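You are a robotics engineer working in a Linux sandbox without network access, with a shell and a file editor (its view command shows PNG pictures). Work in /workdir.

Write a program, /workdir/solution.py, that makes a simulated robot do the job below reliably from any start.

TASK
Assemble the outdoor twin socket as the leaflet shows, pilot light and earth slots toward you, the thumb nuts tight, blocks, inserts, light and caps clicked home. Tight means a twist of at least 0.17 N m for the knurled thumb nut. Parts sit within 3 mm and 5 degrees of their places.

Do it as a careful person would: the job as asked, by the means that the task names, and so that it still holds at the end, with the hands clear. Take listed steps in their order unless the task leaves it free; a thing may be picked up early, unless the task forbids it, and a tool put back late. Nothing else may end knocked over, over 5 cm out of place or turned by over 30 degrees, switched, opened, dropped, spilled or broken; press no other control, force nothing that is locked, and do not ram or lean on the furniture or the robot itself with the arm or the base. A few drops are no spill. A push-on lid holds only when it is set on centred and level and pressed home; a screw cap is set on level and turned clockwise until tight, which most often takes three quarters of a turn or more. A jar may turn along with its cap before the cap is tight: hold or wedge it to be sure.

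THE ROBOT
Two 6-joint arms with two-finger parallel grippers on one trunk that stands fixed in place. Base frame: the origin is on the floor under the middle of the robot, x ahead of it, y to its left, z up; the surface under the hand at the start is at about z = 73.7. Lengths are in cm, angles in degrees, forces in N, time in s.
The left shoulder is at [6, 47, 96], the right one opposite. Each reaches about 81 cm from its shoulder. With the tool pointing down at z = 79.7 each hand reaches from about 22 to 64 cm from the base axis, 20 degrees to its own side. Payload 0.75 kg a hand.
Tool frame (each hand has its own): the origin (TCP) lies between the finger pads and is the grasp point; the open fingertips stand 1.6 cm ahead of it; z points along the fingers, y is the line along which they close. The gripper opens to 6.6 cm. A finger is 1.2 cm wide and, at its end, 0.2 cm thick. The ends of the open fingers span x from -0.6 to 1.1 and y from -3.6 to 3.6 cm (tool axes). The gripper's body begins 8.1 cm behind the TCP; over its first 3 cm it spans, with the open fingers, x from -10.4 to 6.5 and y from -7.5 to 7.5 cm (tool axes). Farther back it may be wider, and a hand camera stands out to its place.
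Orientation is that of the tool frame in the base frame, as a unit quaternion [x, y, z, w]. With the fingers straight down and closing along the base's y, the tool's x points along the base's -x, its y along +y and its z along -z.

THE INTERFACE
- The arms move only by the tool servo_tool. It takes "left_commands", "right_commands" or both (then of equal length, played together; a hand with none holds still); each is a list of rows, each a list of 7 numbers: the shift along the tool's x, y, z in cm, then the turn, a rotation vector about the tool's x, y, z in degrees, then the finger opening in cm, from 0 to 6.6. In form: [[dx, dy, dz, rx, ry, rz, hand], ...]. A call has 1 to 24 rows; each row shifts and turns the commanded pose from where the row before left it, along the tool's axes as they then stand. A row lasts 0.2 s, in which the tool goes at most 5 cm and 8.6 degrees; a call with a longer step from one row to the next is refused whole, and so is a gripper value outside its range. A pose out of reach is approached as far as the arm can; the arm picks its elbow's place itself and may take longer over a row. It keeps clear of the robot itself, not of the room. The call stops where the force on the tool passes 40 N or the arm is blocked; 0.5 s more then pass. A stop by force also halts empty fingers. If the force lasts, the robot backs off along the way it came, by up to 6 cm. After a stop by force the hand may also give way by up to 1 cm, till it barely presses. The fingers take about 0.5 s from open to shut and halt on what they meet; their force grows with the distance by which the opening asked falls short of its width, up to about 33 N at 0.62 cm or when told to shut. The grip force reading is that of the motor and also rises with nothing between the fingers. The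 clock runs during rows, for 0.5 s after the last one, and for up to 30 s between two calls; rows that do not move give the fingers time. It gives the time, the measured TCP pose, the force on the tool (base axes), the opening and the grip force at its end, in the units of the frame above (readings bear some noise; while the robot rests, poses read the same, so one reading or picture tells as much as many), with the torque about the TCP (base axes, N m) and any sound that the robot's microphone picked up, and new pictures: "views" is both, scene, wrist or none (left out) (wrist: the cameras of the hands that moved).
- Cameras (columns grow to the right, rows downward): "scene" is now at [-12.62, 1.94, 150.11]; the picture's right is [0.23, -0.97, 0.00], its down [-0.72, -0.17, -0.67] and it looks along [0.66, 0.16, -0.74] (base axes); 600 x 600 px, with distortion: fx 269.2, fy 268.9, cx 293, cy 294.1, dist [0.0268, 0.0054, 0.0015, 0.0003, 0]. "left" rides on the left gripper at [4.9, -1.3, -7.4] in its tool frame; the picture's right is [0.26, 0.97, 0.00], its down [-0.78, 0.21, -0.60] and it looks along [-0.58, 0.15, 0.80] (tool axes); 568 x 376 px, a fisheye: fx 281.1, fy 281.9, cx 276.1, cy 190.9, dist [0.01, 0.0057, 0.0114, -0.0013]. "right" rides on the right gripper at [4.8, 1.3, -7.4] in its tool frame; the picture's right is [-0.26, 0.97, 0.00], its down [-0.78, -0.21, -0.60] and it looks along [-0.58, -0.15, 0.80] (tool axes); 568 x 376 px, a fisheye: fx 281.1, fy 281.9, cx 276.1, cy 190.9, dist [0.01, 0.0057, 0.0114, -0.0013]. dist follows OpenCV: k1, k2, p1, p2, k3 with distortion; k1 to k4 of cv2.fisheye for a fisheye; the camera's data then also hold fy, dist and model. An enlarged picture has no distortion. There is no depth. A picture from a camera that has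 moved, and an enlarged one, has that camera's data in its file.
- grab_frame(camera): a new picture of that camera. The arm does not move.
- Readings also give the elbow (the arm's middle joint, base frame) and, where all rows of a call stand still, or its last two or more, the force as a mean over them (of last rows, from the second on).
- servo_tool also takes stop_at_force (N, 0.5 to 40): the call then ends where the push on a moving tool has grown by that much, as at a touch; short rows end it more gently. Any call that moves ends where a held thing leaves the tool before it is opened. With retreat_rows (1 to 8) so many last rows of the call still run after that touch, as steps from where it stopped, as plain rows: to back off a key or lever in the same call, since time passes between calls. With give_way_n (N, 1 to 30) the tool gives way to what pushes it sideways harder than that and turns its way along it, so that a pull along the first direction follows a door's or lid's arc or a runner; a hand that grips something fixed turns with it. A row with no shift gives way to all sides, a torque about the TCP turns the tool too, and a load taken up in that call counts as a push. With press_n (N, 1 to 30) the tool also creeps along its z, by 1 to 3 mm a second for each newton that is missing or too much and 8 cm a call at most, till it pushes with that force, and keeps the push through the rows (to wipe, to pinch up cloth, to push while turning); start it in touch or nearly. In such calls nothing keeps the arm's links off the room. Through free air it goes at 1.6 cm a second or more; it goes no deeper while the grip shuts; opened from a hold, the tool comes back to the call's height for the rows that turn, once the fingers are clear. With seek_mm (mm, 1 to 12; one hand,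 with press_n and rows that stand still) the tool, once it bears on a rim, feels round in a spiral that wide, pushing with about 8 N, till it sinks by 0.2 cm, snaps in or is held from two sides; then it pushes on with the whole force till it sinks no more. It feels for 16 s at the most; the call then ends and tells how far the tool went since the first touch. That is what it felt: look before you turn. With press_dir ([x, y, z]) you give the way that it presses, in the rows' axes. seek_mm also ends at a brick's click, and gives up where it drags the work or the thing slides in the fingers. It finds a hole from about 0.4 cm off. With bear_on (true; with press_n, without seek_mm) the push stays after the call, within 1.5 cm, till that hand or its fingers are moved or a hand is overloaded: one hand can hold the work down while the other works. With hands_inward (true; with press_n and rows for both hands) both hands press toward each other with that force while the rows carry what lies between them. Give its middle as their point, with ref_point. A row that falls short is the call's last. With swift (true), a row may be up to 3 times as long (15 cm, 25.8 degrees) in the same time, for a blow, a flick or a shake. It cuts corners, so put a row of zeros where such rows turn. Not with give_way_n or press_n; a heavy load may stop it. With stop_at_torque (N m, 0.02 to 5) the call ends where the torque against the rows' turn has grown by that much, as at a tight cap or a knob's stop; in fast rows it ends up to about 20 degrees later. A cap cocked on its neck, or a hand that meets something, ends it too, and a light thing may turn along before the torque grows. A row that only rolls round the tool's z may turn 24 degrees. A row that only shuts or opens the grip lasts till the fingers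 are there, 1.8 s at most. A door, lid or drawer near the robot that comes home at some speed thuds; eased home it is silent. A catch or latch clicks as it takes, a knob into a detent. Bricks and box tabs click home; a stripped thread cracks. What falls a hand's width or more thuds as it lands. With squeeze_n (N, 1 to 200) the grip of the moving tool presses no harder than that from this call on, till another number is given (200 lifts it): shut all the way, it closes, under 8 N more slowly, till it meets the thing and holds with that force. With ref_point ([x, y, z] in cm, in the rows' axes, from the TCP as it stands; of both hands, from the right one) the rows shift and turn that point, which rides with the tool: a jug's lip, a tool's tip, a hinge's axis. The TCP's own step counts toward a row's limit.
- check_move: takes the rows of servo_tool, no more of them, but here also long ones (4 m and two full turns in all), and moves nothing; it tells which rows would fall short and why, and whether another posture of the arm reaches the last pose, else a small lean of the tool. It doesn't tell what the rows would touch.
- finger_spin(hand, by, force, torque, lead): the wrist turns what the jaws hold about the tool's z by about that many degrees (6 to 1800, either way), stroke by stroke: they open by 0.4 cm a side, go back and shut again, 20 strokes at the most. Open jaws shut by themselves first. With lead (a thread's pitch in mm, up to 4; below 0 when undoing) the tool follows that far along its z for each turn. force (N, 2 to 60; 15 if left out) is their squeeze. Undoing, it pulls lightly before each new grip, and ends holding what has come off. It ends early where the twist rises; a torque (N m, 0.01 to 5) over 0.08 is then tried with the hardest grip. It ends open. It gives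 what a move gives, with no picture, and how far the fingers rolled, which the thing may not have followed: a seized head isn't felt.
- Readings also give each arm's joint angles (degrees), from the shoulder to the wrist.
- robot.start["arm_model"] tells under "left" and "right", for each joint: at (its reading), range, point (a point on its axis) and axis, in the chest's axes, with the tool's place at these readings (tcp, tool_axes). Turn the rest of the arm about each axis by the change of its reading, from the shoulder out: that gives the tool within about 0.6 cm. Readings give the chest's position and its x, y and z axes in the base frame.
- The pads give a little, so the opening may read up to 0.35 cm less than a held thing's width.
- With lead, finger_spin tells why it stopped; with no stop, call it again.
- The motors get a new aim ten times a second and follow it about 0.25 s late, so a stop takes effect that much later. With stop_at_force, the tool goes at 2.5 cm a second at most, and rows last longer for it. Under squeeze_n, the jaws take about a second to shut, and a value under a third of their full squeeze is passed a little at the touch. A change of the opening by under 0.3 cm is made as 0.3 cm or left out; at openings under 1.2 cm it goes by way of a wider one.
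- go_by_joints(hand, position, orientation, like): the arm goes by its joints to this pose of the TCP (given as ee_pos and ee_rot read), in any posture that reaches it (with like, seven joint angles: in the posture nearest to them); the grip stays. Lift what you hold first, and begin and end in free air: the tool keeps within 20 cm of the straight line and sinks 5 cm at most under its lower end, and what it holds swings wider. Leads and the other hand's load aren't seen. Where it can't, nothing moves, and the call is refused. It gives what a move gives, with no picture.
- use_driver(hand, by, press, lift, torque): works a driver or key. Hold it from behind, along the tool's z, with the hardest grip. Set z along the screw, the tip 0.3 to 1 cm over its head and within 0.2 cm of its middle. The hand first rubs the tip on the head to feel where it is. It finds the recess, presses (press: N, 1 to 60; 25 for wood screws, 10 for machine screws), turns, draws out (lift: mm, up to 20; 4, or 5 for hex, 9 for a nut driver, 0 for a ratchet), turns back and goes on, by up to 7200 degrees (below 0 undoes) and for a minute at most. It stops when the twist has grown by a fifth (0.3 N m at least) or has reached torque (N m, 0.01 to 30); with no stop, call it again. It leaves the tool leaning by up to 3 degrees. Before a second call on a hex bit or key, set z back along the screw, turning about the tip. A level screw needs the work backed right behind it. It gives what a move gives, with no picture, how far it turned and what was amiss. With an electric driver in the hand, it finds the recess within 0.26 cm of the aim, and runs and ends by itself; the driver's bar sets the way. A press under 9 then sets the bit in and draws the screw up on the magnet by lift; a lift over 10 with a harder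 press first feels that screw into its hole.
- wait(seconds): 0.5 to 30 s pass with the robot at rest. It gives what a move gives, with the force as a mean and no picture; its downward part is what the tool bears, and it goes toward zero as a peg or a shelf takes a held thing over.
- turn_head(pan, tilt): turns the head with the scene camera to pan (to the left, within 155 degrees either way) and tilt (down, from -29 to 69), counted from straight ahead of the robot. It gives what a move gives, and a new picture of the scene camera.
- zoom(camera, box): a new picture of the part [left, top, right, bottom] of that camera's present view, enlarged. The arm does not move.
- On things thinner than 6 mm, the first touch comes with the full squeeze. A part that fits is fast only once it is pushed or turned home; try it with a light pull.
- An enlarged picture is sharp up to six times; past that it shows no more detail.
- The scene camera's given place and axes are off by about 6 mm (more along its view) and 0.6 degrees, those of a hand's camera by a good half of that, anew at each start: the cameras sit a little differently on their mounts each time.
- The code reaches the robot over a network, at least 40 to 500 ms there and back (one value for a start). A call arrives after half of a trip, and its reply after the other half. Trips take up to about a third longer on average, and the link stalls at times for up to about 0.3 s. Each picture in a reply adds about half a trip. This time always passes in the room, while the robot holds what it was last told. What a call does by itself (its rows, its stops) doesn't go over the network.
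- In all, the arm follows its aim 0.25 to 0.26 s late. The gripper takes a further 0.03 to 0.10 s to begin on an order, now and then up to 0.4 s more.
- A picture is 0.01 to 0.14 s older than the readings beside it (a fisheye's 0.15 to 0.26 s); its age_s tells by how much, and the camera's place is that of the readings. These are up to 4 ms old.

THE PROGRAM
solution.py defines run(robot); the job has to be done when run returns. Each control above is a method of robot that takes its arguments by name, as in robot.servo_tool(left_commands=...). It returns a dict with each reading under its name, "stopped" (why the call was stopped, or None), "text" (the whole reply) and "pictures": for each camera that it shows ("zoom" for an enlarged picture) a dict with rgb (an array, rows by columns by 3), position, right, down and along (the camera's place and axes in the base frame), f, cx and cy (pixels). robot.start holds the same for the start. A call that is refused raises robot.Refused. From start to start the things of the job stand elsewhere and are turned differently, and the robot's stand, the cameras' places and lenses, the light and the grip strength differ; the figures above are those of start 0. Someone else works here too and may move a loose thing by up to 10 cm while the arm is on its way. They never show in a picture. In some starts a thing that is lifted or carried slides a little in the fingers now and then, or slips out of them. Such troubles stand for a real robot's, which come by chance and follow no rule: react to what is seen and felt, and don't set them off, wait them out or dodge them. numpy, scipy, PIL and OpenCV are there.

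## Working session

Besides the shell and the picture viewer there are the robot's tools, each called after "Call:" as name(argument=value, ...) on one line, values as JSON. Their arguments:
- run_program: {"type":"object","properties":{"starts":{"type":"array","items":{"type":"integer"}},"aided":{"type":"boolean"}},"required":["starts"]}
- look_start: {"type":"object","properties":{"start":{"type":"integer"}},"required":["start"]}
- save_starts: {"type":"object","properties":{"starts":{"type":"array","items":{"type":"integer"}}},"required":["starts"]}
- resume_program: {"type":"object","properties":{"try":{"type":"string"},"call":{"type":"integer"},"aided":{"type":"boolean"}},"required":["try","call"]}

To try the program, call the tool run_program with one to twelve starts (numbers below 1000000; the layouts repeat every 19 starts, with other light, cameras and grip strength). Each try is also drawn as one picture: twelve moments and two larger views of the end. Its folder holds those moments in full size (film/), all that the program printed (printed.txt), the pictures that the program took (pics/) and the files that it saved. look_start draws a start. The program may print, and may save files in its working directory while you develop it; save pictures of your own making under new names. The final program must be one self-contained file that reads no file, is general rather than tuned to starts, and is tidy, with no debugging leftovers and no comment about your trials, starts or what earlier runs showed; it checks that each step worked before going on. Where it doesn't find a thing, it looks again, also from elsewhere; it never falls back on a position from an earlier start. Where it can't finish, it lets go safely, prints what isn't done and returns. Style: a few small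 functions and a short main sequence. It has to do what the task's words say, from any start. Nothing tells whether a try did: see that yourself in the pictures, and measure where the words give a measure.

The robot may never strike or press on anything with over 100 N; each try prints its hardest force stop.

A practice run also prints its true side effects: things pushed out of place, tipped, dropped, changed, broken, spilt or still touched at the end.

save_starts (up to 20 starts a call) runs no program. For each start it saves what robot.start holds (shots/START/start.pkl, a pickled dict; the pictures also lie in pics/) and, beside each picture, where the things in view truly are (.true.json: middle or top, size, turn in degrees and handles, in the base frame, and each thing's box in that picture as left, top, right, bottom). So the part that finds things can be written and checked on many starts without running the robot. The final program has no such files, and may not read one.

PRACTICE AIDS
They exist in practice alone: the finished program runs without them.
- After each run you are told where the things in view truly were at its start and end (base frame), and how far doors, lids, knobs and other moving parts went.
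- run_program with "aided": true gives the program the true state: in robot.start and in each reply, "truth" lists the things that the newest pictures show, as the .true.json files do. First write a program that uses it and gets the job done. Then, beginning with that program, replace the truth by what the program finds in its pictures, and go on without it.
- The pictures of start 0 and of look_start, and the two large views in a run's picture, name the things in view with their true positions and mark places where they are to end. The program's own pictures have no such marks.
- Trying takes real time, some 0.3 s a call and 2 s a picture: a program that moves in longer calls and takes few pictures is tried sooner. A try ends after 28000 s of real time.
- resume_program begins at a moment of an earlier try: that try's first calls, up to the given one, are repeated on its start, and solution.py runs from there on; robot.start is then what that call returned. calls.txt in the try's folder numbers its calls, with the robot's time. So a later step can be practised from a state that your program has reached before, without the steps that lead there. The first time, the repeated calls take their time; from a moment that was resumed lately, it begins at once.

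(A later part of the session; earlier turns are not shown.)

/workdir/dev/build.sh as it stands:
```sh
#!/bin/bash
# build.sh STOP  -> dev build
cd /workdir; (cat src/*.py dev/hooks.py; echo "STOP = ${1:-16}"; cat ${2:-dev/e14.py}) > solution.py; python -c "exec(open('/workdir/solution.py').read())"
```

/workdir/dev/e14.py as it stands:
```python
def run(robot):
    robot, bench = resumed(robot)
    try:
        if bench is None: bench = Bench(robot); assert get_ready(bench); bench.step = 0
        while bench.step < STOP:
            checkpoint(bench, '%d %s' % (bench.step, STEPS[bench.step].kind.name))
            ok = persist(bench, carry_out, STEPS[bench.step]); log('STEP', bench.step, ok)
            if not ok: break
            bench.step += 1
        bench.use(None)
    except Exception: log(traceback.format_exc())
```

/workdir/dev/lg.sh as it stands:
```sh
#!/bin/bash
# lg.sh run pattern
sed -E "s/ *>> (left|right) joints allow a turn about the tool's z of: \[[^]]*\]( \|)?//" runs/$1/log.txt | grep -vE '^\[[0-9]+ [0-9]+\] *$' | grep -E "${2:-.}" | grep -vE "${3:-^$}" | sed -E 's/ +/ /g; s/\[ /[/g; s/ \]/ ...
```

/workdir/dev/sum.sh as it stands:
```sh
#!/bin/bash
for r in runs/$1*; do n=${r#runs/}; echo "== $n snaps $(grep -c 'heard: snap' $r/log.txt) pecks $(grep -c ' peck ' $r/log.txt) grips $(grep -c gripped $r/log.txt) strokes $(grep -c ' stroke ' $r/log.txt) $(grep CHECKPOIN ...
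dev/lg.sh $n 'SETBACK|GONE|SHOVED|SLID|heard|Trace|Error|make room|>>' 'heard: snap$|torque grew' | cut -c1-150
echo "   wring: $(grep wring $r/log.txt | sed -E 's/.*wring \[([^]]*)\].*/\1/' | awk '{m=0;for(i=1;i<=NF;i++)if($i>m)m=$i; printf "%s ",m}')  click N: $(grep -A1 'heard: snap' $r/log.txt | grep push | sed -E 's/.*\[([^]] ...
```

```bash
cd /workdir && cat src/i_act.py src/e_find.py
```

```text
# ---------------------------------------------------------------- handling

DIP = .6 * np.eye(6)[1]      # a small nod of the shoulder


def settle(arm, tool, point, within):
    """Brings the tool to a pose until this point of it is near enough to its place."""
    for k, slack in enumerate((1, 1, 1.2, 1.4, 1.6, 2, 2)):
        miss = (carry(arm.pose, [point]) - carry(tool, [point]))[0]
        log('      settle', miss, arm.joints - arm.joints_at(tool))  # DEV
        if norm(miss / within) < slack:
            return
        if k and norm(miss) > 1 and miss[2] > 0:
            break
        arm.slide(tool, trust=TRUST * (slack < 1.5))
    raise Blocked('the hand does not get there')


def bear_down(arm, point, force):
    """Commands that make this point of the tool push with that force."""
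    slope = (adjoint(shift(-point)) @ forward(arm.side, arm.joints + arm.offsets)[1])[:3]
    torques = np.degrees(force @ arm.pose[:3, :3] @ slope)
    return arm.joints + torques / STIFFNESS + FRICTION * np.clip(torques / 50, -1, 1)


def press(arm, box, point, most):
    """Presses ever harder, leaning toward the middle of the box, until something clicks."""
    way, newtons = box[:3, :3] @ unit(-Z - .04 * X * carry(inv(box) @ arm.pose, [point])[0]), 6
    while newtons < 1.5 * most:
        arm.play([bear_down(arm, point, newtons * way)] * 4, .3)
        log('   push', newtons, carry(arm.pose, [point])[0], arm.force, arm.width)  # DEV
        if arm.clicked or norm(arm.force) > most:
            break
        newtons += 5 if norm(arm.force) < 27 else 2.5
    arm.play([bear_down(arm, point, 2 * way)] * 2, .3)
    log('   eased', carry(arm.pose, [point])[0], arm.force, arm.torque)  # DEV


def reach_for(bench, part, plan):
    """Brings the open fingers round a part, with a last look at it on the way."""
    arm, kind = plan.arm, part.kind
    arm.tried.append(part.pose @ plan.tool)
    bench.use(arm)
    arm.opening = min(plan.span + PLAY, OPEN)
    travel(arm, bench.relief(), arm.joints_at(above(part.pose @ plan.tool, 3.5)))
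    view = bench.explained(arm.look(part.middle, kind.field), part)
    fit = view.locate(kind.shape, part.pose, leeway(kind, part.pose, (.35, .35, .2, .5, .5, 3)), 600)
    snap('pick', view, [(kind.shape, fit.pose)], fit.match, fit.count, untwist(inv(part.pose) @ fit.pose))  # DEV
    if fit.count > 30:
        if fit.match < .45:
            raise Setback('it is not where it was')
        part.pose = fit.pose
    settle(arm, above(part.pose @ plan.tool, 1.6), TIP, (.3, .3, .6))
    settle(arm, part.pose @ plan.tool, TIP, (.25, .25, .2))


class Hold:
    """A part in a hand, from the moment that the fingers close on it."""

    def __init__(self, bench, part, plan):
        arm, straight = plan.arm, part.kind.grasps[plan.index]
        self.bench, self.arm, self.part, self.origin, self.width = bench, arm, part, part.pose, part.kind.widths[plan.index]
        off = untwist(shift(-TIP) @ inv(part.pose @ straight) @ arm.pose @ shift(TIP)) * (1, 0, 1, 0, 1, 0)
        self.first_grasp = self.grasp = straight @ shift(TIP) @ twist(off) @ shift(-TIP)
        self.spots = []      # where the hand has tried to put it down
        bench.hold, self.seated, arm.clicked = self, False, False
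        arm.grip(0)
        log('gripped', arm.width, 'of', self.width, 'force', arm.reply[arm.side + '_grip_force'], 'off', off)  # DEV
        if self.has_it():
            arm.slide(above(part.pose @ plan.tool, 2.5))
        self.check()

    def has_it(self):
        return abs(self.arm.width - self.width + .1) < min(.5, .4 * self.width)

    def check(self, at_box=False):
        """Makes sure that the part is in the fingers, and sees how it sits there."""
        arm, kind = self.arm, self.part.kind
        if not self.has_it():
            raise Setback('it is not in the fingers')
        view = arm.look(middle_of(kind, arm.pose @ inv(self.grasp)), max(kind.field - .5, 6.5 * at_box))
        tool, play = view.covers[0][1], np.array((.12, .05, .12, 1.2, 2.5, 1.2))
        view.covers[1:] = [(BOX, self.bench.box, .15)]
        fit, slid = (view.locate(kind.shape, tool @ inv(self.grasp), doubt(play * wider, self.grasp @ shift(TIP)), 1000)
                     for wider in (1, (4, 1, 4, 1, 4, 2) if at_box else 4))
        fit = better(fit, [slid], .12)
        snap('held', view, [(kind.shape, fit.pose)], fit.match, untwist(shift(-TIP) @ inv(tool) @ fit.pose @ self.grasp @ shift(TIP)), 'n', fit.count, 'w', arm.width, 'SLID' * (fit is slid))  # DEV
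        if len(view.visible(kind.shape, tool @ inv(self.grasp))[0]) > 35:
            if fit.match < .35:
                raise Setback('it has slipped')
            self.grasp = inv(fit.pose) @ tool
        if at_box:
            view.covers[1:] = [(kind.shape, tool @ inv(self.grasp), .1)]
            self.bench.sight_box(arm, view)
        self.part.pose = arm.pose @ inv(self.grasp)

    def costs_at(self, poses):
        return hold_costs(self.arm, self.bench.relief(self.part), above(poses @ self.grasp, .3), np.array([self.width - .3]))

    def carry_over(self, pose):
        load = carry(inv(self.grasp), self.part.kind.points)
        travel(self.arm, self.bench.relief(self.part), self.arm.joints_at(pose @ self.grasp), load)

    def miss(self, goal):
        return (self.arm.pose @ inv(self.grasp) - goal)[:3, 3]

    def let_go(self):
        arm = self.arm
        self.part.pose, self.bench.hold = arm.pose @ inv(self.grasp), None
        arm.release(max(self.width, arm.width) + PLAY)
        self.part.clicked = arm.clicked

    def put_down(self, pose):
        self.spots.append(pose)
        self.carry_over(shift(2 * Z) @ pose)
        self.check()
        settle(self.arm, shift(.7 * Z) @ pose @ self.grasp, TIP, (.5, .5, .4))
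        self.arm.slide(shift(-.25 * Z) @ pose @ self.grasp, .2, trust=0)
        log('put', self.miss(pose))  # DEV
        if self.miss(pose)[2] > .6:
            raise Blocked('something lies in the way')
        self.let_go()

    def aim(self, pose):
        """Joint angles that give the part this place and heading, with waist and elbow left as they stand."""
        arm, used, kept = self.arm, [1, 3, 4, 5], [0, 1, 2, 5]
        slope = adjoint(self.grasp) @ forward(arm.side, arm.joints + arm.offsets)[1]
        joints = arm.joints.copy()
        joints[used] += np.linalg.solve(slope[np.ix_(kept, used)], untwist(self.grasp @ inv(arm.pose) @ pose)[kept])
        return joints

    def hover(self, mouth):
        self.check(at_box=True)
        settle(self.arm, mouth @ shift(.7 * Z) @ self.grasp, inv(self.grasp)[:3, 3], (.2, .2, .35))

    def lower(self, mouth):
        """Lowers the part onto its seat by the shoulder alone, which keeps its aim best."""
        self.arm.move(self.aim(mouth) + np.outer((-.4, .3, 1), DIP), .5, TRUST * (FRICTION < .2))
        log('   peck', self.miss(mouth), untwist(inv(mouth) @ self.arm.pose @ inv(self.grasp))[3:], self.arm.force)  # DEV

    def peck(self, mouth):
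        """Lowers the part, and lifts it again unless it has sunk in."""
        self.lower(mouth)
        if self.miss(mouth)[2] < -.25:
            self.check(at_box=True)
            feet = carry(inv(mouth) @ self.part.pose, self.part.kind.points * (1, 1, 0))
            log('   seen', untwist(inv(mouth) @ self.part.pose), feet[:, 2].max())  # DEV
            self.seated = feet[:, 2].max() < -.2
        if not self.seated:
            self.arm.move([self.aim(mouth) - DIP], .5)
        return self.seated

    def insert(self, goal, entry):
        """Finds the seat by touch, feeling round it if need be, and lowers the part into it."""
        mouth = goal @ shift(entry * Z)
        self.carry_over(shift(2 * Z) @ mouth)
        for spread in (0, .12, .24, .18, .32, .08):
            self.hover(mouth)
            if angle(self.grasp[:3, 2], self.first_grasp[:3, 2]) > 8 and np.isinf(self.costs_at(goal[None])[0]):
                raise Setback('it has turned in the fingers')
            sideways = spread * self.arm.pose[:3, 1] * (1, 1, 0)
            for aside in (shift(a * way) for way in (np.cross(sideways, Z), sideways / 2) for a in SIGNS):
                if self.peck(aside @ mouth):
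                    return self.arm.slide(aside @ shift(-.3 * Z) @ goal @ self.grasp, .1, trust=0)
        raise Setback('it does not go in')


# ---------------------------------------------------------------- finding loose parts

RESTING, PROPPED = (.3, .3, .12, .5, .5, 6), (.3, .3, .3, 10, 10, 6)


def levels(*points):
    """The heights at which a part may rest at these places."""
    heights = set()
    for x, y, _ in points:
        if abs(x) < 5 and abs(y) < 8.5:
            heights |= {FLOOR, DECK, DECK - PLATE + BOSS_TOP}
        elif (abs((x, y) - MAT.mean(0)) < np.ptp(MAT, axis=0) / 2 + .3).all():
            heights |= {0., RAILS * (abs(y - 24) < 6.3)}
        else:
            heights |= {TABLE}
    return sorted(heights)


def middle_of(kind, pose):
    return carry(pose, [kind.middle])[..., 0, :]


def foot_of(kind, pose):
    """The place under the middle of a part, level with its lowest point."""
    return np.r_[middle_of(kind, pose)[:2], carry(pose, kind.points)[:, 2].min()]


def laid(kind, attitude, place):
    """Pose(s) of a part in this attitude with its middle over a place and its lowest point level with it."""
    pose = attitude.copy()
    pose[..., :3, 3] += place - middle_of(kind, pose)
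    pose[..., 2, 3] += place[2] - carry(pose, kind.points)[..., 2].min(-1)
    return pose


def leeway(kind, pose, sigmas):
    """Covariance for a part that may be off by these deviations about its middle, along the axes of the jig."""
    return doubt(sigmas, inv(pose) @ shift(middle_of(kind, pose)))


def colour_probes(view, kind, pose):
    """Pixels that should have the part's colour (weights above zero) and pixels that should not."""
    rim = view.project(carry(pose, kind.painted))
    rim = rim[np.argmax(rim @ ring(1, n=12)[:, :2].T, 0)]
    rim = np.r_[rim, (rim + np.roll(rim, 1, 0)) / 2][::2]
    pixels = np.concatenate([rim.mean(0) + share * (rim - rim.mean(0)) for share in (.45, .8, 1.4)])
    return pixels, np.repeat([.5, .5, -1. * (kind.colour[2] > 0)], len(rim)) / len(rim) / kind.colour[4]


def weigh(view, kind, fit):
    """The fit, scored by how much of the picture speaks for it."""
    pixels, weights = colour_probes(view, kind, fit.pose)
    columns, rows = np.clip(pixels, 0, view.size - 1).astype(int).T
    shown = view.shows(view.on_plane(pixels, middle_of(kind, fit.pose)[2]))
    tinted = np.clip(np.where(shown, view.likeness(kind.colour)[rows, columns], .5 * (weights > 0)) @ weights, 0, 1)
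    score = (fit.score * tinted - .2) * np.sqrt(fit.count / len(kind.shape.edges))
    return fit._replace(score=score - .02 * (fit.pose[2, 2] < -.7))


def grooved(view, pose):
    """Whether a groove shows on what should be a grommet's top, its only plain edge."""
    spots = carry(pose, [(x, y, GROMMET.height) for y in np.linspace(-.9, .9, 9) for x in np.linspace(-.42, .42, 15)])
    if angle(pose[:3, 2], view.pose[:3, 3] - spots[0]) > 75 or view.shows(spots).mean() < .95:
        return False
    columns, rows = np.clip(view.project(spots), 0, view.size - 1).astype(int).T
    profile = np.median(view.tone[rows, columns].mean(1).reshape(9, -1), 0)
    return np.ptp(profile) > .14 * (profile.mean() + 20)


def seat_fit(view, kind, guess):
    """Fits a loose part near the guess, lying flat unless the picture shows it propped up."""
    fit = lambda pose, sigmas: weigh(view, kind, view.locate(kind.shape, pose, leeway(kind, pose, sigmas), 300))
    foot, ray = foot_of(kind, guess), view.pose[:3, 3] - middle_of(kind, guess)
    rises = [z - foot[2] for z in levels(*foot + ring(1, n=4)) if abs(z - foot[2]) < 1.5] or [0]
    resting = max((fit(shift(ray * rise / ray[2]) @ guess, RESTING) for rise in rises),
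                  key=lambda way: way.score - .02 * norm(way.pose[:3, 3] - guess[:3, 3]))
    propped = fit(resting.pose, PROPPED)
    if propped.score > resting.score + .05 and propped.proof > 1.1 * resting.proof:
        return propped._replace(score=propped.score - .05)
    return resting


def rough_matches(view, kind, place, radius):
    """Slides the outline of each way that the part can lie over the picture; gives the best scores and poses."""
    scale = max(22 / kind.radius, 5)
    centre, n = place + kind.middle[2] * Z, int(radius * scale)
    top = view.from_above(centre, radius + 2 * kind.radius, scale)
    tint = top.likeness(kind.colour)
    if tint.sum() < 100:
        return []
    grid = (np.indices((48, 48))[::-1].reshape(2, -1).T + .5) * top.size / 48
    shown = cv2.resize(view.shows(top.on_plane(grid, centre[2] + .5)).reshape(48, 48).astype(np.float32), top.size)
    shown = cv2.erode(shown, np.ones((3, 3)))
    edges, found = (top.edge_map(3) / np.float32(255) - .25) * shown, []
    window = lambda image, u, v: image[v - n:v + n:2, u - n:u + n:2]
    whole = lambda pixels: np.clip(pixels + .5, n, top.size - n).astype(int)
    for pose in laid(kind, kind.attitudes, place):
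        points, along, _ = top.visible(kind.shape, pose)
        pick = np.linspace(0, len(points) - 1, 60).astype(int)
        pixels, normals, _ = top.trace(pose, points[pick], along[pick])
        score = np.mean([window(edges[k], *at) for k, at in zip(direction_bins(normals), whole(pixels))], 0)
        probes, weights = colour_probes(top, kind, pose)
        tinted = np.tensordot(weights, [window(tint, *at) for at in whole(probes)], 1)
        score *= np.sqrt(len(points) / len(kind.shape.edges)) * tinted.clip(0, 1)
        for _ in range(3):
            v, u = np.unravel_index(score.argmax(), score.shape)
            found.append((score[v, u], shift((n - 2 * u) / scale, (2 * v - n) / scale, 0) @ pose))
            score[max(v - 8, 0):v + 9, max(u - 8, 0):u + 9] = 0
    return found


def same_place(kind, a, b):
    return norm(middle_of(kind, a) - middle_of(kind, b)) < kind.radius


def same_attitude(kind, a, b, within):
    return norm(untwist(inv(a) @ b @ kind.twins)[:, 3:], axis=1).min() < within


def spot(kind, sights, places, ways):
    """Fits at the likeliest places within these (view, place, radius), in several ways at each; the best first."""
    rough = [(score, pose, view) for view, place, radius in sights for score, pose in rough_matches(view, kind, place, radius)]
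    groups = []
    for score, pose, view in sorted(rough, key=lambda match: -match[0]):
        group = next((g for g in groups if same_place(kind, pose, g[0][1])), None)
        if group is None and len(groups) < places and score > .05:
            groups.append([(view, pose)])
        elif group and len(group) < ways and not any(same_attitude(kind, pose, other, 25) for _, other in group):
            group.append((view, pose))
    return sorted((seat_fit(view, kind, pose) for group in groups for view, pose in group), key=lambda fit: -fit.score)


def find_leaflet(view):
    """Pose of the leaflet: its foot and sides are a step from dark to bright."""
    poses = twist([(x, y, TABLE, 0, 0, yaw) for x in np.arange(14, 30, .4) for y in range(-22, 4) for yaw in range(-14, 15)])
    bright, step = view.tone.mean(2), 0
    for a in SIGNS:
        foot = [(.15 * a, y, .4 * a) for y in range(-20, 21, 2)]
        sides = [(.58 * z, b * (21 - .7 * a), z) for b in SIGNS for z in range(1, 7)]
        u, v = np.moveaxis(np.clip(view.project(carry(poses, foot + sides)), 0, view.size - 1).astype(int), -1, 0)
        step = step + a * bright[v, u] * (1 if a > 0 else 1.15)
    return poses[step.clip(-10, 30).sum(1).argmax()]
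```

```bash
cd /workdir && dev/build.sh 16 && cp -r src /tmp/src_033
```

```text
(no output)
```

Call:
run_program(starts=[125,130,131,132,133,134,135,136], aided=true)

```text
start 125: the program ran to its end; ended at 2520 s after 1246 calls; force stops 0; side effects: none; picture: runs/033_start125/film.png
truly, at the start (base frame, cm): orange gasket middle [43.4, 28.5, 77.4], turned -92.0 degrees; blue socket panel middle [58.4, 27.9, 78.1], turned -92.0 degrees; grey cable grommet middle [65.3, 12.6, 77.5], turned -127.0 degrees; grey cable grommet middle [37.0, -10.2, 77.5], turned 73.0 degrees; red terminal block middle [37.9, -18.3, 77.1], turned -92.0 degrees; blue terminal block middle [34.1, -22.7, 76.7], turned -83.0 degrees; green terminal block middle [34.7, -13.8, 76.7], turned 84.0 degrees; knurled thumb nut middle [66.3, -16.0, 75.6], turned 84.0 degrees; knurled thumb nut middle [43.7, -34.3, 75.6], turned 143.0 degrees; knurled thumb nut middle [49.9, -21.2, 76.6], turned 47.0 degrees; knurled thumb nut middle [51.0, -26.9, 76.6], turned -92.0 degrees; cream socket insert middle [67.7, -33.0, 76.6], turned 50.0 degrees; grey weather cap middle [59.5, -27.7, 77.2], turned -92.0 degrees; cream socket insert middle [45.7, -12.8, 77.6], turned -175.0 degrees; grey weather cap middle [38.5, 15.7, 77.2], turned 92.0 degrees; red pilot light middle [45.3, -29.5, 76.7], turned 71.0 degrees
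truly, at the end (base frame, cm): orange gasket middle [52.5, 4.0, 82.0], turned 87.0 degrees; blue socket panel middle [52.4, 4.1, 83.2], turned -93.0 degrees; grey cable grommet middle [52.0, -4.2, 80.1], turned -93.0 degrees; grey cable grommet middle [52.9, 12.4, 80.1], turned 86.0 degrees; red terminal block middle [52.7, 8.5, 77.5], turned -93.0 degrees; blue terminal block middle [52.5, 4.1, 77.5], turned 87.0 degrees; green terminal block middle [52.3, -0.3, 77.5], turned 86.0 degrees; knurled thumb nut middle [48.8, 11.9, 83.7], turned -119.0 degrees; knurled thumb nut middle [48.0, -3.3, 83.7], turned -48.0 degrees; knurled thumb nut middle [56.2, -3.7, 83.7], turned -22.0 degrees; knurled thumb nut middle [56.9, 11.5, 83.7], turned -23.0 degrees; cream socket insert middle [52.6, 7.1, 83.5], turned -93.0 degrees; grey weather cap middle [52.6, 7.1, 84.3], turned -47.0 degrees; cream socket insert middle [52.3, 1.1, 83.5], turned -93.0 degrees; grey weather cap middle [52.3, 1.1, 84.3], turned -163.0 degrees; red pilot light middle [48.8, 4.3, 83.2], turned 156.0 degrees

start 130: the program ran to its end; ended at 2063 s after 1048 calls; force stops 1, the hardest at 40 N; side effects: none; picture: runs/033_start130/film.png
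truly, at the start (base frame, cm): orange gasket middle [33.1, 22.1, 77.2], turned -88.0 degrees; blue socket panel middle [48.1, 22.6, 78.0], turned -88.0 degrees; grey cable grommet middle [39.1, -23.3, 77.3], turned -76.0 degrees; grey cable grommet middle [30.0, -9.2, 77.3], turned 47.0 degrees; red terminal block middle [27.2, -18.2, 76.6], turned -91.0 degrees; blue terminal block middle [30.8, -34.6, 76.6], turned 129.0 degrees; green terminal block middle [27.2, -23.6, 76.6], turned 110.0 degrees; knurled thumb nut middle [42.7, -14.7, 76.4], turned -56.0 degrees; knurled thumb nut middle [56.5, -25.6, 76.4], turned 122.0 degrees; knurled thumb nut middle [36.0, -32.0, 76.4], turned 106.0 degrees; knurled thumb nut middle [43.2, -33.7, 76.4], turned -65.0 degrees; cream socket insert middle [54.0, 0.6, 77.5], turned -85.0 degrees; grey weather cap middle [54.3, -8.9, 77.1], turned 6.0 degrees; cream socket insert middle [35.2, -41.4, 76.5], turned 134.0 degrees; grey weather cap middle [31.9, 5.8, 77.1], turned -15.0 degrees; red pilot light middle [40.8, -27.7, 76.6], turned -86.0 degrees
truly, at the end (base frame, cm): orange gasket middle [44.0, -1.5, 81.8], turned 92.0 degrees; blue socket panel middle [43.9, -1.6, 83.1], turned -88.0 degrees; grey cable grommet middle [44.3, -9.9, 80.0], turned -88.0 degrees; grey cable grommet middle [43.7, 6.8, 80.0], turned 92.0 degrees; red terminal block middle [43.9, 2.8, 77.4], turned 92.0 degrees; blue terminal block middle [44.0, -1.6, 77.4], turned 92.0 degrees; green terminal block middle [44.1, -6.0, 77.4], turned -88.0 degrees; knurled thumb nut middle [39.6, 5.9, 83.5], turned 59.0 degrees; knurled thumb nut middle [48.4, -9.0, 83.5], turned -126.0 degrees; knurled thumb nut middle [47.8, 6.2, 83.5], turned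 -143.0 degrees; knurled thumb nut middle [40.2, -9.3, 83.5], turned 100.0 degrees; cream socket insert middle [44.0, -4.6, 83.4], turned -88.0 degrees; grey weather cap middle [44.0, -4.6, 84.2], turned 127.0 degrees; cream socket insert middle [43.8, 1.4, 83.4], turned -88.0 degrees; grey weather cap middle [43.8, 1.4, 84.2], turned 165.0 degrees; red pilot light middle [40.3, -1.7, 83.1], turned 96.0 degrees

start 131: the program ran to its end; ended at 2052 s after 917 calls; force stops 0; side effects: none; picture: runs/033_start131/film.png
truly, at the start (base frame, cm): orange gasket middle [36.6, 24.9, 77.3], turned -87.0 degrees; blue socket panel middle [51.5, 25.7, 78.0], turned -87.0 degrees; grey cable grommet middle [31.5, -11.0, 77.4], turned 42.0 degrees; grey cable grommet middle [55.8, -13.3, 77.4], turned -147.0 degrees; red terminal block middle [33.1, -21.6, 76.6], turned -27.0 degrees; blue terminal block middle [36.5, -31.1, 76.6], turned 59.0 degrees; green terminal block middle [35.3, -16.3, 77.0], turned -87.0 degrees; knurled thumb nut middle [68.2, -22.6, 75.5], turned 90.0 degrees; knurled thumb nut middle [38.8, -37.8, 75.5], turned -79.0 degrees; knurled thumb nut middle [47.4, -31.9, 76.5], turned 41.0 degrees; knurled thumb nut middle [43.9, -23.8, 76.5], turned -103.0 degrees; cream socket insert middle [58.4, 4.6, 77.5], turned -96.0 degrees; grey weather cap middle [63.1, -32.2, 76.8], turned -173.0 degrees; cream socket insert middle [51.0, -38.8, 76.5], turned -49.0 degrees; grey weather cap middle [31.6, -4.9, 77.1], turned 91.0 degrees; red pilot light middle [43.2, -32.0, 76.6], turned 69.0 degrees
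truly, at the end (base frame, cm): orange gasket middle [48.0, 1.5, 81.9], turned 93.0 degrees; blue socket panel middle [47.9, 1.6, 83.1], turned -87.0 degrees; grey cable grommet middle [48.4, -6.9, 80.0], turned -87.0 degrees; red terminal block middle [47.7, 5.9, 77.4], turned 93.0 degrees; blue terminal block middle [48.0, 1.5, 77.4], turned -87.0 degrees; green terminal block middle [48.2, -2.9, 77.4], turned -87.0 degrees; knurled thumb nut middle [52.5, -5.9, 83.6], turned 158.0 degrees; knurled thumb nut middle [44.3, -6.3, 83.6], turned 24.0 degrees; knurled thumb nut middle [51.6, 9.3, 83.6], turned 137.0 degrees; knurled thumb nut middle [43.5, 8.9, 83.6], turned 40.0 degrees; cream socket insert middle [48.1, -1.4, 83.4], turned -87.0 degrees; grey weather cap middle [47.8, 4.6, 84.2], turned -67.0 degrees; grey weather cap middle [48.1, -1.4, 84.2], turned -88.0 degrees; red pilot light middle [44.4, 1.4, 83.1], turned 125.0 degrees; white face plate middle [58.2, -68.6, 76.6], turned -87.0 degrees

start 132: the program ran to its end; ended at 1835 s after 1003 calls; force stops 0; side effects: none; picture: runs/033_start132/film.png
truly, at the start (base frame, cm): orange gasket middle [40.9, 27.2, 76.4], turned -92.0 degrees; blue socket panel middle [55.9, 26.8, 77.2], turned -92.0 degrees; grey cable grommet middle [62.1, -4.2, 76.5], turned 76.0 degrees; grey cable grommet middle [40.9, -37.0, 75.5], turned 67.0 degrees; red terminal block middle [35.2, -21.5, 75.8], turned -59.0 degrees; blue terminal block middle [36.0, -28.0, 75.8], turned 81.0 degrees; green terminal block middle [31.2, -16.4, 75.8], turned 169.0 degrees; knurled thumb nut middle [31.2, -2.7, 75.6], turned -94.0 degrees; knurled thumb nut middle [61.6, -27.8, 75.6], turned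 -89.0 degrees; knurled thumb nut middle [48.3, -31.4, 75.6], turned 41.0 degrees; knurled thumb nut middle [49.2, -26.7, 75.6], turned -179.0 degrees; cream socket insert middle [62.6, -17.9, 76.7], turned 167.0 degrees; grey weather cap middle [39.0, -11.3, 76.3], turned -107.0 degrees; cream socket insert middle [55.3, -25.6, 76.7], turned -172.0 degrees; grey weather cap middle [37.5, 7.5, 76.3], turned -75.0 degrees; red pilot light middle [45.5, -21.5, 75.8], turned -11.0 degrees
truly, at the end (base frame, cm): orange gasket middle [48.0, 8.8, 78.9], turned 3.0 degrees; blue socket panel middle [55.9, 26.8, 77.2], turned -92.0 degrees; grey cable grommet middle [50.6, 11.3, 79.2], turned -91.0 degrees; grey cable grommet middle [50.2, -5.4, 79.2], turned -91.0 degrees; red terminal block middle [50.5, 7.3, 76.6], turned 88.0 degrees; blue terminal block middle [50.4, 2.9, 76.6], turned 88.0 degrees; green terminal block middle [50.2, -1.5, 76.6], turned 88.0 degrees; knurled thumb nut middle [31.2, -2.7, 75.6], turned -94.0 degrees; knurled thumb nut middle [61.7, -27.8, 75.6], turned -89.0 degrees; knurled thumb nut middle [48.4, -31.4, 75.6], turned 41.0 degrees; knurled thumb nut middle [49.2, -26.8, 75.6], turned -179.0 degrees; cream socket insert middle [62.6, -17.9, 76.7], turned 167.0 degrees; grey weather cap middle [39.0, -11.3, 76.3], turned -107.0 degrees; cream socket insert middle [55.3, -25.6, 76.7], turned -172.0 degrees; grey weather cap middle [37.5, 7.5, 76.3], turned -75.0 degrees; red pilot light middle [45.4, -22.1, 75.8], turned -101.0 degrees
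Giving up: it is not to be seen.

start 133: the program ran to its end; ended at 1952 s after 1006 calls; force stops 0; side effects: none; picture: runs/033_start133/film.png
truly, at the start (base frame, cm): orange gasket middle [34.6, 40.2, 77.0], turned -87.0 degrees; blue socket panel middle [49.6, 40.9, 77.7], turned -87.0 degrees; grey cable grommet middle [38.6, 28.5, 77.1], turned -88.0 degrees; grey cable grommet middle [62.0, 11.9, 75.1], turned -5.0 degrees; red terminal block middle [34.0, -9.8, 76.3], turned 95.0 degrees; blue terminal block middle [28.6, -3.3, 76.3], turned -28.0 degrees; green terminal block middle [33.0, -0.9, 76.7], turned -87.0 degrees; knurled thumb nut middle [38.9, -19.4, 76.2], turned -117.0 degrees; knurled thumb nut middle [54.4, 16.0, 76.2], turned -72.0 degrees; knurled thumb nut middle [39.0, -10.0, 76.2], turned 167.0 degrees; knurled thumb nut middle [47.1, -14.3, 76.2], turned -87.0 degrees; cream socket insert middle [56.3, 4.2, 77.2], turned -77.0 degrees; grey weather cap middle [47.7, -23.2, 75.8], turned -100.0 degrees; cream socket insert middle [49.4, 3.6, 77.2], turned -73.0 degrees; grey weather cap middle [34.7, 5.9, 76.8], turned 34.0 degrees; red pilot light middle [40.9, -15.1, 76.3], turned -123.0 degrees
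truly, at the end (base frame, cm): orange gasket middle [45.6, 16.6, 81.6], turned -88.0 degrees; blue socket panel middle [45.6, 16.6, 82.8], turned -88.0 degrees; grey cable grommet middle [45.2, 24.9, 79.7], turned 92.0 degrees; grey cable grommet middle [45.9, 8.2, 79.7], turned 92.0 degrees; red terminal block middle [45.4, 21.0, 77.1], turned -88.0 degrees; blue terminal block middle [45.5, 16.6, 77.1], turned 93.0 degrees; green terminal block middle [45.7, 12.2, 77.1], turned 92.0 degrees; knurled thumb nut middle [41.8, 8.8, 83.3], turned 113.0 degrees; knurled thumb nut middle [41.1, 24.0, 83.3], turned -144.0 degrees; knurled thumb nut middle [49.9, 9.2, 83.3], turned -112.0 degrees; knurled thumb nut middle [49.3, 24.3, 83.3], turned 8.0 degrees; grey weather cap middle [45.5, 19.6, 83.9], turned -174.0 degrees; grey weather cap middle [45.7, 13.6, 83.9], turned 64.0 degrees; red pilot light middle [42.0, 16.4, 82.8], turned 127.0 degrees; white face plate middle [55.3, -53.4, 76.3], turned -87.0 degrees

start 134: the program ran to its end; ended at 1911 s after 992 calls; force stops 0; side effects: none; picture: runs/033_start134/film.png
truly, at the start (base frame, cm): orange gasket middle [34.5, 28.6, 76.0], turned -85.0 degrees; blue socket panel middle [49.4, 29.9, 76.8], turned -85.0 degrees; grey cable grommet middle [47.9, -32.5, 75.1], turned 129.0 degrees; grey cable grommet middle [41.6, -7.0, 76.1], turned -140.0 degrees; red terminal block middle [34.3, -11.9, 75.4], turned 35.0 degrees; blue terminal block middle [30.9, -25.5, 75.4], turned -74.0 degrees; green terminal block middle [30.8, -16.9, 75.4], turned -134.0 degrees; knurled thumb nut middle [31.8, 11.7, 75.2], turned -11.0 degrees; knurled thumb nut middle [52.1, -20.6, 75.2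], turned 87.0 degrees; knurled thumb nut middle [49.1, -25.6, 75.2], turned -21.0 degrees; knurled thumb nut middle [42.3, -28.0, 75.2], turned 132.0 degrees; cream socket insert middle [57.4, -2.1, 76.3], turned -152.0 degrees; grey weather cap middle [62.6, -28.7, 75.5], turned -13.0 degrees; cream socket insert middle [61.2, -16.8, 76.3], turned -108.0 degrees; grey weather cap middle [33.1, 2.8, 75.8], turned -37.0 degrees; red pilot light middle [42.4, -20.6, 75.4], turned -157.0 degrees
truly, at the end (base frame, cm): orange gasket middle [46.8, 5.6, 80.6], turned -85.0 degrees; blue socket panel middle [46.7, 5.6, 81.9], turned -85.0 degrees; grey cable grommet middle [47.4, -2.7, 78.8], turned -85.0 degrees; grey cable grommet middle [45.9, 13.9, 78.8], turned 95.0 degrees; red terminal block middle [46.3, 10.0, 76.2], turned -85.0 degrees; blue terminal block middle [46.7, 5.6, 76.2], turned 95.0 degrees; green terminal block middle [47.1, 1.3, 76.2], turned -85.0 degrees; knurled thumb nut middle [41.9, 12.9, 82.3], turned 132.0 degrees; knurled thumb nut middle [51.4, -1.6, 82.3], turned 115.0 degrees; knurled thumb nut middle [50.1, 13.6, 82.3], turned 147.0 degrees; knurled thumb nut middle [43.3, -2.3, 82.3], turned 172.0 degrees; cream socket insert middle [47.0, 2.6, 82.2], turned -85.0 degrees; grey weather cap middle [46.5, 8.6, 82.9], turned 104.0 degrees; grey weather cap middle [47.0, 2.6, 82.9], turned 158.0 degrees; red pilot light middle [43.2, 5.3, 81.8], turned 126.0 degrees

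start 135: the program ran to its end; ended at 1923 s after 1015 calls; force stops 0; side effects: none; picture: runs/033_start135/film.png
truly, at the start (base frame, cm): orange gasket middle [43.8, 25.8, 75.9], turned -97.0 degrees; blue socket panel middle [58.7, 24.0, 76.7], turned -97.0 degrees; grey cable grommet middle [34.3, -36.4, 75.1], turned 180.0 degrees; grey cable grommet middle [58.4, -39.9, 75.0], turned 29.0 degrees; red terminal block middle [31.6, -15.3, 75.3], turned 106.0 degrees; blue terminal block middle [35.1, -20.3, 75.3], turned 119.0 degrees; green terminal block middle [35.3, -14.5, 75.7], turned -97.0 degrees; knurled thumb nut middle [35.6, -1.8, 75.1], turned -8.0 degrees; knurled thumb nut middle [55.9, 12.9, 75.1], turned -61.0 degrees; knurled thumb nut middle [47.1, -22.4, 75.1], turned -84.0 degrees; knurled thumb nut middle [39.4, -31.6, 75.1], turned -160.0 degrees; cream socket insert middle [59.4, -12.3, 76.2], turned -80.0 degrees; grey weather cap middle [45.5, -39.0, 74.8], turned -114.0 degrees; cream socket insert middle [38.2, -37.5, 75.2], turned 84.0 degrees; grey weather cap middle [42.9, -15.7, 75.8], turned -110.0 degrees; red pilot light middle [46.6, -30.4, 75.3], turned 172.0 degrees
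truly, at the end (base frame, cm): orange gasket middle [47.9, 2.2, 80.5], turned 87.0 degrees; blue socket panel middle [48.0, 2.1, 81.8], turned -93.0 degrees; grey cable grommet middle [48.4, 10.4, 78.7], turned 87.0 degrees; grey cable grommet middle [47.5, -6.2, 78.7], turned 87.0 degrees; red terminal block middle [48.2, 6.5, 76.1], turned 87.0 degrees; blue terminal block middle [47.9, 2.1, 76.1], turned 86.0 degrees; green terminal block middle [47.7, -2.3, 76.1], turned -93.0 degrees; knurled thumb nut middle [52.5, 9.5, 82.2], turned 4.0 degrees; knurled thumb nut middle [44.3, 9.9, 82.2], turned -39.0 degrees; knurled thumb nut middle [51.6, -5.7, 82.2], turned 5.0 degrees; knurled thumb nut middle [43.4, -5.2, 82.2], turned -27.0 degrees; grey weather cap middle [48.1, 5.1, 82.9], turned 126.0 degrees; cream socket insert middle [48.1, 5.1, 82.1], turned -93.0 degrees; grey weather cap middle [47.8, -0.9, 82.9], turned 164.0 degrees; red pilot light middle [44.4, 2.3, 81.8], turned -168.0 degrees; white face plate middle [48.7, -70.0, 75.2], turned -97.0 degrees

start 136: the program ran to its end; ended at 2156 s after 1032 calls; force stops 0; side effects: none; picture: runs/033_start136/film.png
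truly, at the start (base frame, cm): orange gasket middle [41.8, 28.9, 75.8], turned -97.0 degrees; blue socket panel middle [56.7, 27.1, 76.6], turned -97.0 degrees; grey cable grommet middle [36.3, -7.8, 75.9], turned 116.0 degrees; grey cable grommet middle [59.4, 3.8, 75.9], turned -125.0 degrees; red terminal block middle [30.0, -23.5, 75.2], turned 37.0 degrees; blue terminal block middle [29.1, -14.6, 75.2], turned -65.0 degrees; green terminal block middle [33.4, -11.3, 75.6], turned -97.0 degrees; knurled thumb nut middle [51.5, -11.1, 75.0], turned -124.0 degrees; knurled thumb nut middle [35.7, -1.8, 75.0], turned 135.0 degrees; knurled thumb nut middle [45.7, -21.9, 75.0], turned -97.0 degrees; knurled thumb nut middle [40.1, -27.5, 75.0], turned 152.0 degrees; cream socket insert middle [44.2, -34.6, 75.3], turned -23.0 degrees; grey weather cap middle [58.7, -6.2, 75.7], turned -111.0 degrees; cream socket insert middle [56.8, -26.9, 76.1], turned 41.0 degrees; grey weather cap middle [37.5, 6.6, 75.7], turned 22.0 degrees; red pilot light middle [36.9, -19.8, 75.2], turned -116.0 degrees
truly, at the end (base frame, cm): orange gasket middle [48.9, 3.9, 80.4], turned -97.0 degrees; blue socket panel middle [48.9, 3.9, 81.7], turned -97.0 degrees; grey cable grommet middle [48.0, -4.3, 78.6], turned -97.0 degrees; grey cable grommet middle [50.0, 12.3, 78.6], turned -97.0 degrees; red terminal block middle [49.5, 8.3, 76.0], turned -97.0 degrees; blue terminal block middle [49.0, 3.9, 76.0], turned -98.0 degrees; green terminal block middle [48.4, -0.4, 76.0], turned -97.0 degrees; knurled thumb nut middle [52.1, -4.1, 82.1], turned -85.0 degrees; knurled thumb nut middle [45.8, 12.0, 82.1], turned 46.0 degrees; knurled thumb nut middle [54.0, 11.0, 82.1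], turned 17.0 degrees; knurled thumb nut middle [44.0, -3.1, 82.1], turned -98.0 degrees; cream socket insert middle [49.3, 6.9, 82.0], turned -97.0 degrees; grey weather cap middle [49.3, 6.9, 82.8], turned -112.0 degrees; cream socket insert middle [48.5, 1.0, 82.0], turned -97.0 degrees; grey weather cap middle [48.5, 1.0, 82.8], turned -112.0 degrees; red pilot light middle [45.3, 4.4, 81.7], turned 110.0 degrees
```

```bash
cd /workdir && dev/sum.sh 033
```

```text
== 033_start125 snaps 8 pecks 19 grips 27 strokes 72 [1190 2414] CHECKPOINT 15 cap cpu 296
[338 663] SETBACK it is not where it was 
[353 671] GONE grommet [-18.34 -34.41 0.71] False
[626 1262] #174_held 0.63 [0.07 0.06 -0.35 -0.2 2.24 0.2] n 91 w 2.07 SLID
   wring: 0.31 0.32 0.31 0.24   click N: 22 22 22 19 22 24 18 22 
== 033_start130 snaps 8 pecks 25 grips 26 strokes 42 [1015 1994] CHECKPOINT 15 cap cpu 229
[187 356] #052_held 0.72 [0.45 -0. 0.53 0.34 6.2 -0.41] n 244 w 2.52 SLID
[440 799] >> stopped in row 3 (left hand): the force on the tool passed its limit at 40 N (the readings are from after the stop); the commanded pose i
[440 799] SETBACK stopped in row 3 (left hand): the force on the tool passed its limit at 40 N (the readings are from after the stop); the commanded p
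[560 1052] SETBACK it is not where it was 
[976 1925] #280_held 0.57 [0.11 0.03 -0.38 0.18 -6.1 -0.93] n 95 w 1.36 SLID
   wring: 0.34 0.34 0.31 0.35   click N: 24 22 22 22 24 21 17 20 
== 033_start131 snaps 8 pecks 17 grips 23 strokes 50 [886 1984] CHECKPOINT 15 cap cpu 210
   wring: 0.37 0.4 0.33 0.32   click N: 23 21 22 22 25 25 21 21 
== 033_start132 snaps 3 pecks 5 grips 12 strokes 0 [340 628] CHECKPOINT 5 gasket cpu 103
[70 154] #027_held 0.88 [-0.02 -0.01 -0.01 9.89 -0.01 6.03] n 90 w 3.26 SLID
[117 236] #036_held 0.70 [-0.1 0.02 0.23 -0.05 1.07 0.15] n 198 w 2.52 SLID
[354 661] >> stopped in row 13 (left hand): the held thing left the tool; the commanded pose is now the measured one
[354 661] SETBACK stopped in row 13 (left hand): the held thing left the tool; the commanded pose is now the measured one 
[377 690] SETBACK it is not where it was 
[407 751] SETBACK it is not where it was 
[503 939] SETBACK it is not where it was 
[580 1081] SETBACK it is not to be seen 
[661 1225] SETBACK it is not to be seen 
[743 1374] SETBACK it is not to be seen 
[827 1525] SETBACK it is not to be seen 
[906 1672] SETBACK it is not to be seen 
[990 1822] SETBACK it is not to be seen 
   wring:   click N: 22 21 17 
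== 033_start133 snaps 8 pecks 17 grips 26 strokes 41 [952 1852] CHECKPOINT 15 cap cpu 235
[406 741] SETBACK it is not where it was 
   wring: 0.27 0.39 0.36 0.42   click N: 23 17 23 22 16 16 13 23 
== 033_start134 snaps 8 pecks 21 grips 24 strokes 53 [960 1847] CHECKPOINT 15 cap cpu 219
[913 1766] #283_held 0.72 [0.07 0.05 0.03 -7.99 -1.24 0.01] n 99 w 1.37 SLID
   wring: 0.37 0.35 0.37 0.31   click N: 14 20 21 21 24 21 24 18 
== 033_start135 snaps 8 pecks 20 grips 22 strokes 56 [986 1872] CHECKPOINT 15 cap cpu 257
[293 556] make room insert [-7.21 -40.16 0.69]
[917 1768] #296_held 0.74 [-0.04 -0.01 0.11 -0.07 0.95 0.3] n 59 w 1.43 SLID
[946 1815] #303_held 0.60 [0.08 0.02 -0.31 0.35 -5.09 -1.3] n 87 w 1.38 SLID
   wring: 0.32 0.34 0.38 0.4   click N: 22 17 20 24 17 19 16 17 
== 033_start136 snaps 8 pecks 20 grips 24 strokes 52 [997 2084] CHECKPOINT 15 cap cpu 225
   wring: 0.31 0.32 0.27 0.26   click N: 21 22 19 20 20 16 21 17 
```

```bash
cd /workdir && awk -F'[][ ]' '$2>=340 && $2<=520' runs/033_start132/log.txt | grep -v settle | cut -c1-190 | head -90; ls runs/033_start132/snaps | sed -n '170,240p' | grep jpg | tr '\n' ' '
```

```text
[340 628]    #092_box 0.72 401 [-0.01  0.   -0.   -0.14 -0.   -0.03]
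[340 628]    #093_inspect grommet 0.87 128 0.34 [-0.01 -0.03  0.06 -0.02  0.22  0.16]
[340 628] STEP 4 True
[340 628] CHECKPOINT 5 gasket cpu 103
[345 643]    #094_examine gasket tilt 0 [ 0.5   0.78  0.11  0.38 -0.07  0.11]
[345 643] plan left cost 5.1 take 0.3 w 0.70 tilt 8 skew [0. 0. 0.] [-30.  36.  93.   6.  55.  58.]
[348 650]    #095_pick 0.84 322 [ 0.07 -0.03 -0.02  0.02  0.02 -0.02]
[351 654] gripped 0.58 of 0.70 force 33.10 off [ 0.13  0.   -0.04  0.    0.06  0.  ]
[353 656]    #096_held 0.79 [ 0.01 -0.01 -0.02 -0.16  0.2   0.17] n 286 w 0.58 
[353 656] place 1 2 4.80 [  0.    0.    5.8   0.    0.  180. ] [ -44.   52.   52.  -10.   69. -129.]
[354 661]   >> stopped in row 13 (left hand): the held thing left the tool; the commanded pose is now the measured one
[354 661] SETBACK stopped in row 13 (left hand): the held thing left the tool; the commanded pose is now the measured one 
[355 662]    limp [-3.45  9.22 10.59] [-0.1  1.4  0. ] [ 0.   -0.03 -0.01]
[375 687]    #097_box 0.72 534 [-0.05  0.07 -0.06  0.02  0.06  0.09]
[375 687]    #098_inspect gasket 0.49 344 0.19 [-0.07 -0.02  0.2  -0.02 -5.41 -0.01]
[377 690] found gasket [ 5.23 -0.25  7.36] tilt 0 score 0.21
[377 690]    #099_peer [-1.82  4.86 10.96]
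[377 690] SETBACK it is not where it was 
[395 714]    #100_box 0.75 546 [-0.    0.05 -0.05  0.09  0.04 -0.03]
[395 714]    #101_inspect gasket 0.45 420 0.19 [-0.02  0.01 -0.29 -1.27  1.32 -0.3 ]
[397 718]    #102_examine gasket tilt 6 [0.1  0.32 0.09 0.34 0.04 0.27]
[399 726]    #103_examine gasket tilt 1 [0.12 0.36 0.11 0.36 0.05 0.27]
[401 732]    #104_examine gasket tilt 29 [0.38 0.8  0.14 0.51 0.04 0.28]
[401 732] plan right cost 11.6 take 9.2 w 0.70 tilt 46 skew [-27.  16.  20.] [ 33.  58.  49.  48.  64. 119.]
[407 751]    #105_pick 0.19 263 [-0.02  0.21  0.   -0.19  0.61 -0.33]
[407 751] SETBACK it is not where it was 
[425 773]    #106_box 0.71 671 [-0.01  0.   -0.   -0.02  0.03  0.02]
[425 773]    #107_inspect gasket 0.46 453 0.20 [ 0.01  0.   -0.12  0.29 -3.59  0.01]
[427 778]    #108_examine gasket tilt 1 [0.06 0.29 0.04 0.29 0.03 0.42]
[429 784]    #109_examine gasket tilt 0 [0.06 0.28 0.05 0.35 0.04 0.29]
[431 792]    #110_examine gasket tilt 89 [-0.02  0.22 -0.04  0.13 -0.04  0.14]
[433 796]    #111_peer [ 4.9  -1.81  6.93]
[448 820]    #112_peer (11, -5, 0)
[454 835]    #113_peer (11, 6, 0)
[460 852]    #114_peer (-14, -16, 0)
[462 854]    #115_peer (-1, -16, 0)
[464 857]    #116_peer (12, -16, 0)
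[466 862]    #117_peer (-14, -29, 0)
[468 864]    #118_peer (-1, -29, 0)
[470 868]    #119_peer (12, -29, 0)
[472 872]    #120_peer (-14, -42, 0)
[474 875]    #121_peer (-1, -42, 0)
[476 878]    #122_peer (12, -42, 0)
[478 882]    #123_peer (-14, -3, 0)
[480 886]    #124_peer (-1, -3, 0)
[482 891]    #125_peer (12, -3, 0)
[487 908]    #126_peer (-14, 10, 0)
[489 912]    #127_peer (-1, 10, 0)
[491 916]    #128_peer (12, 10, 0)
[493 922]    #129_peer (-14, 23, 0)
[495 926]    #130_peer (-1, 23, 0)
[497 928]    #131_peer (12, 23, 0)
[499 933]    #132_peer (-14, 36, 0)
[501 936]    #133_peer (-1, 36, 0)
[503 939]    #134_peer (12, 36, 0)
[503 939] SETBACK it is not where it was 
086_pick.jpg 087_held.jpg 088_held.jpg 089_box.jpg 090_held.jpg 091_box.jpg 092_box.jpg 093_inspect.jpg 094_examine.jpg 095_pick.jpg 096_held.jpg 097_box.jpg 098_inspect.jpg 099_peer.jpg 100_box.jpg 101_inspect.jpg 102_examine.jpg 103_examine.jpg 104_examine.jpg 105_pick.jpg 106_box.jpg 107_inspect.jpg 108_examine.jpg 109_examine.jpg 110_examine.jpg 111_peer.jpg 112_peer.jpg 113_peer.jpg 114_peer.jpg 115_peer.jpg 116_peer.jpg 117_peer.jpg 118_peer.jpg 119_peer.jpg 120_peer.jpg 
```

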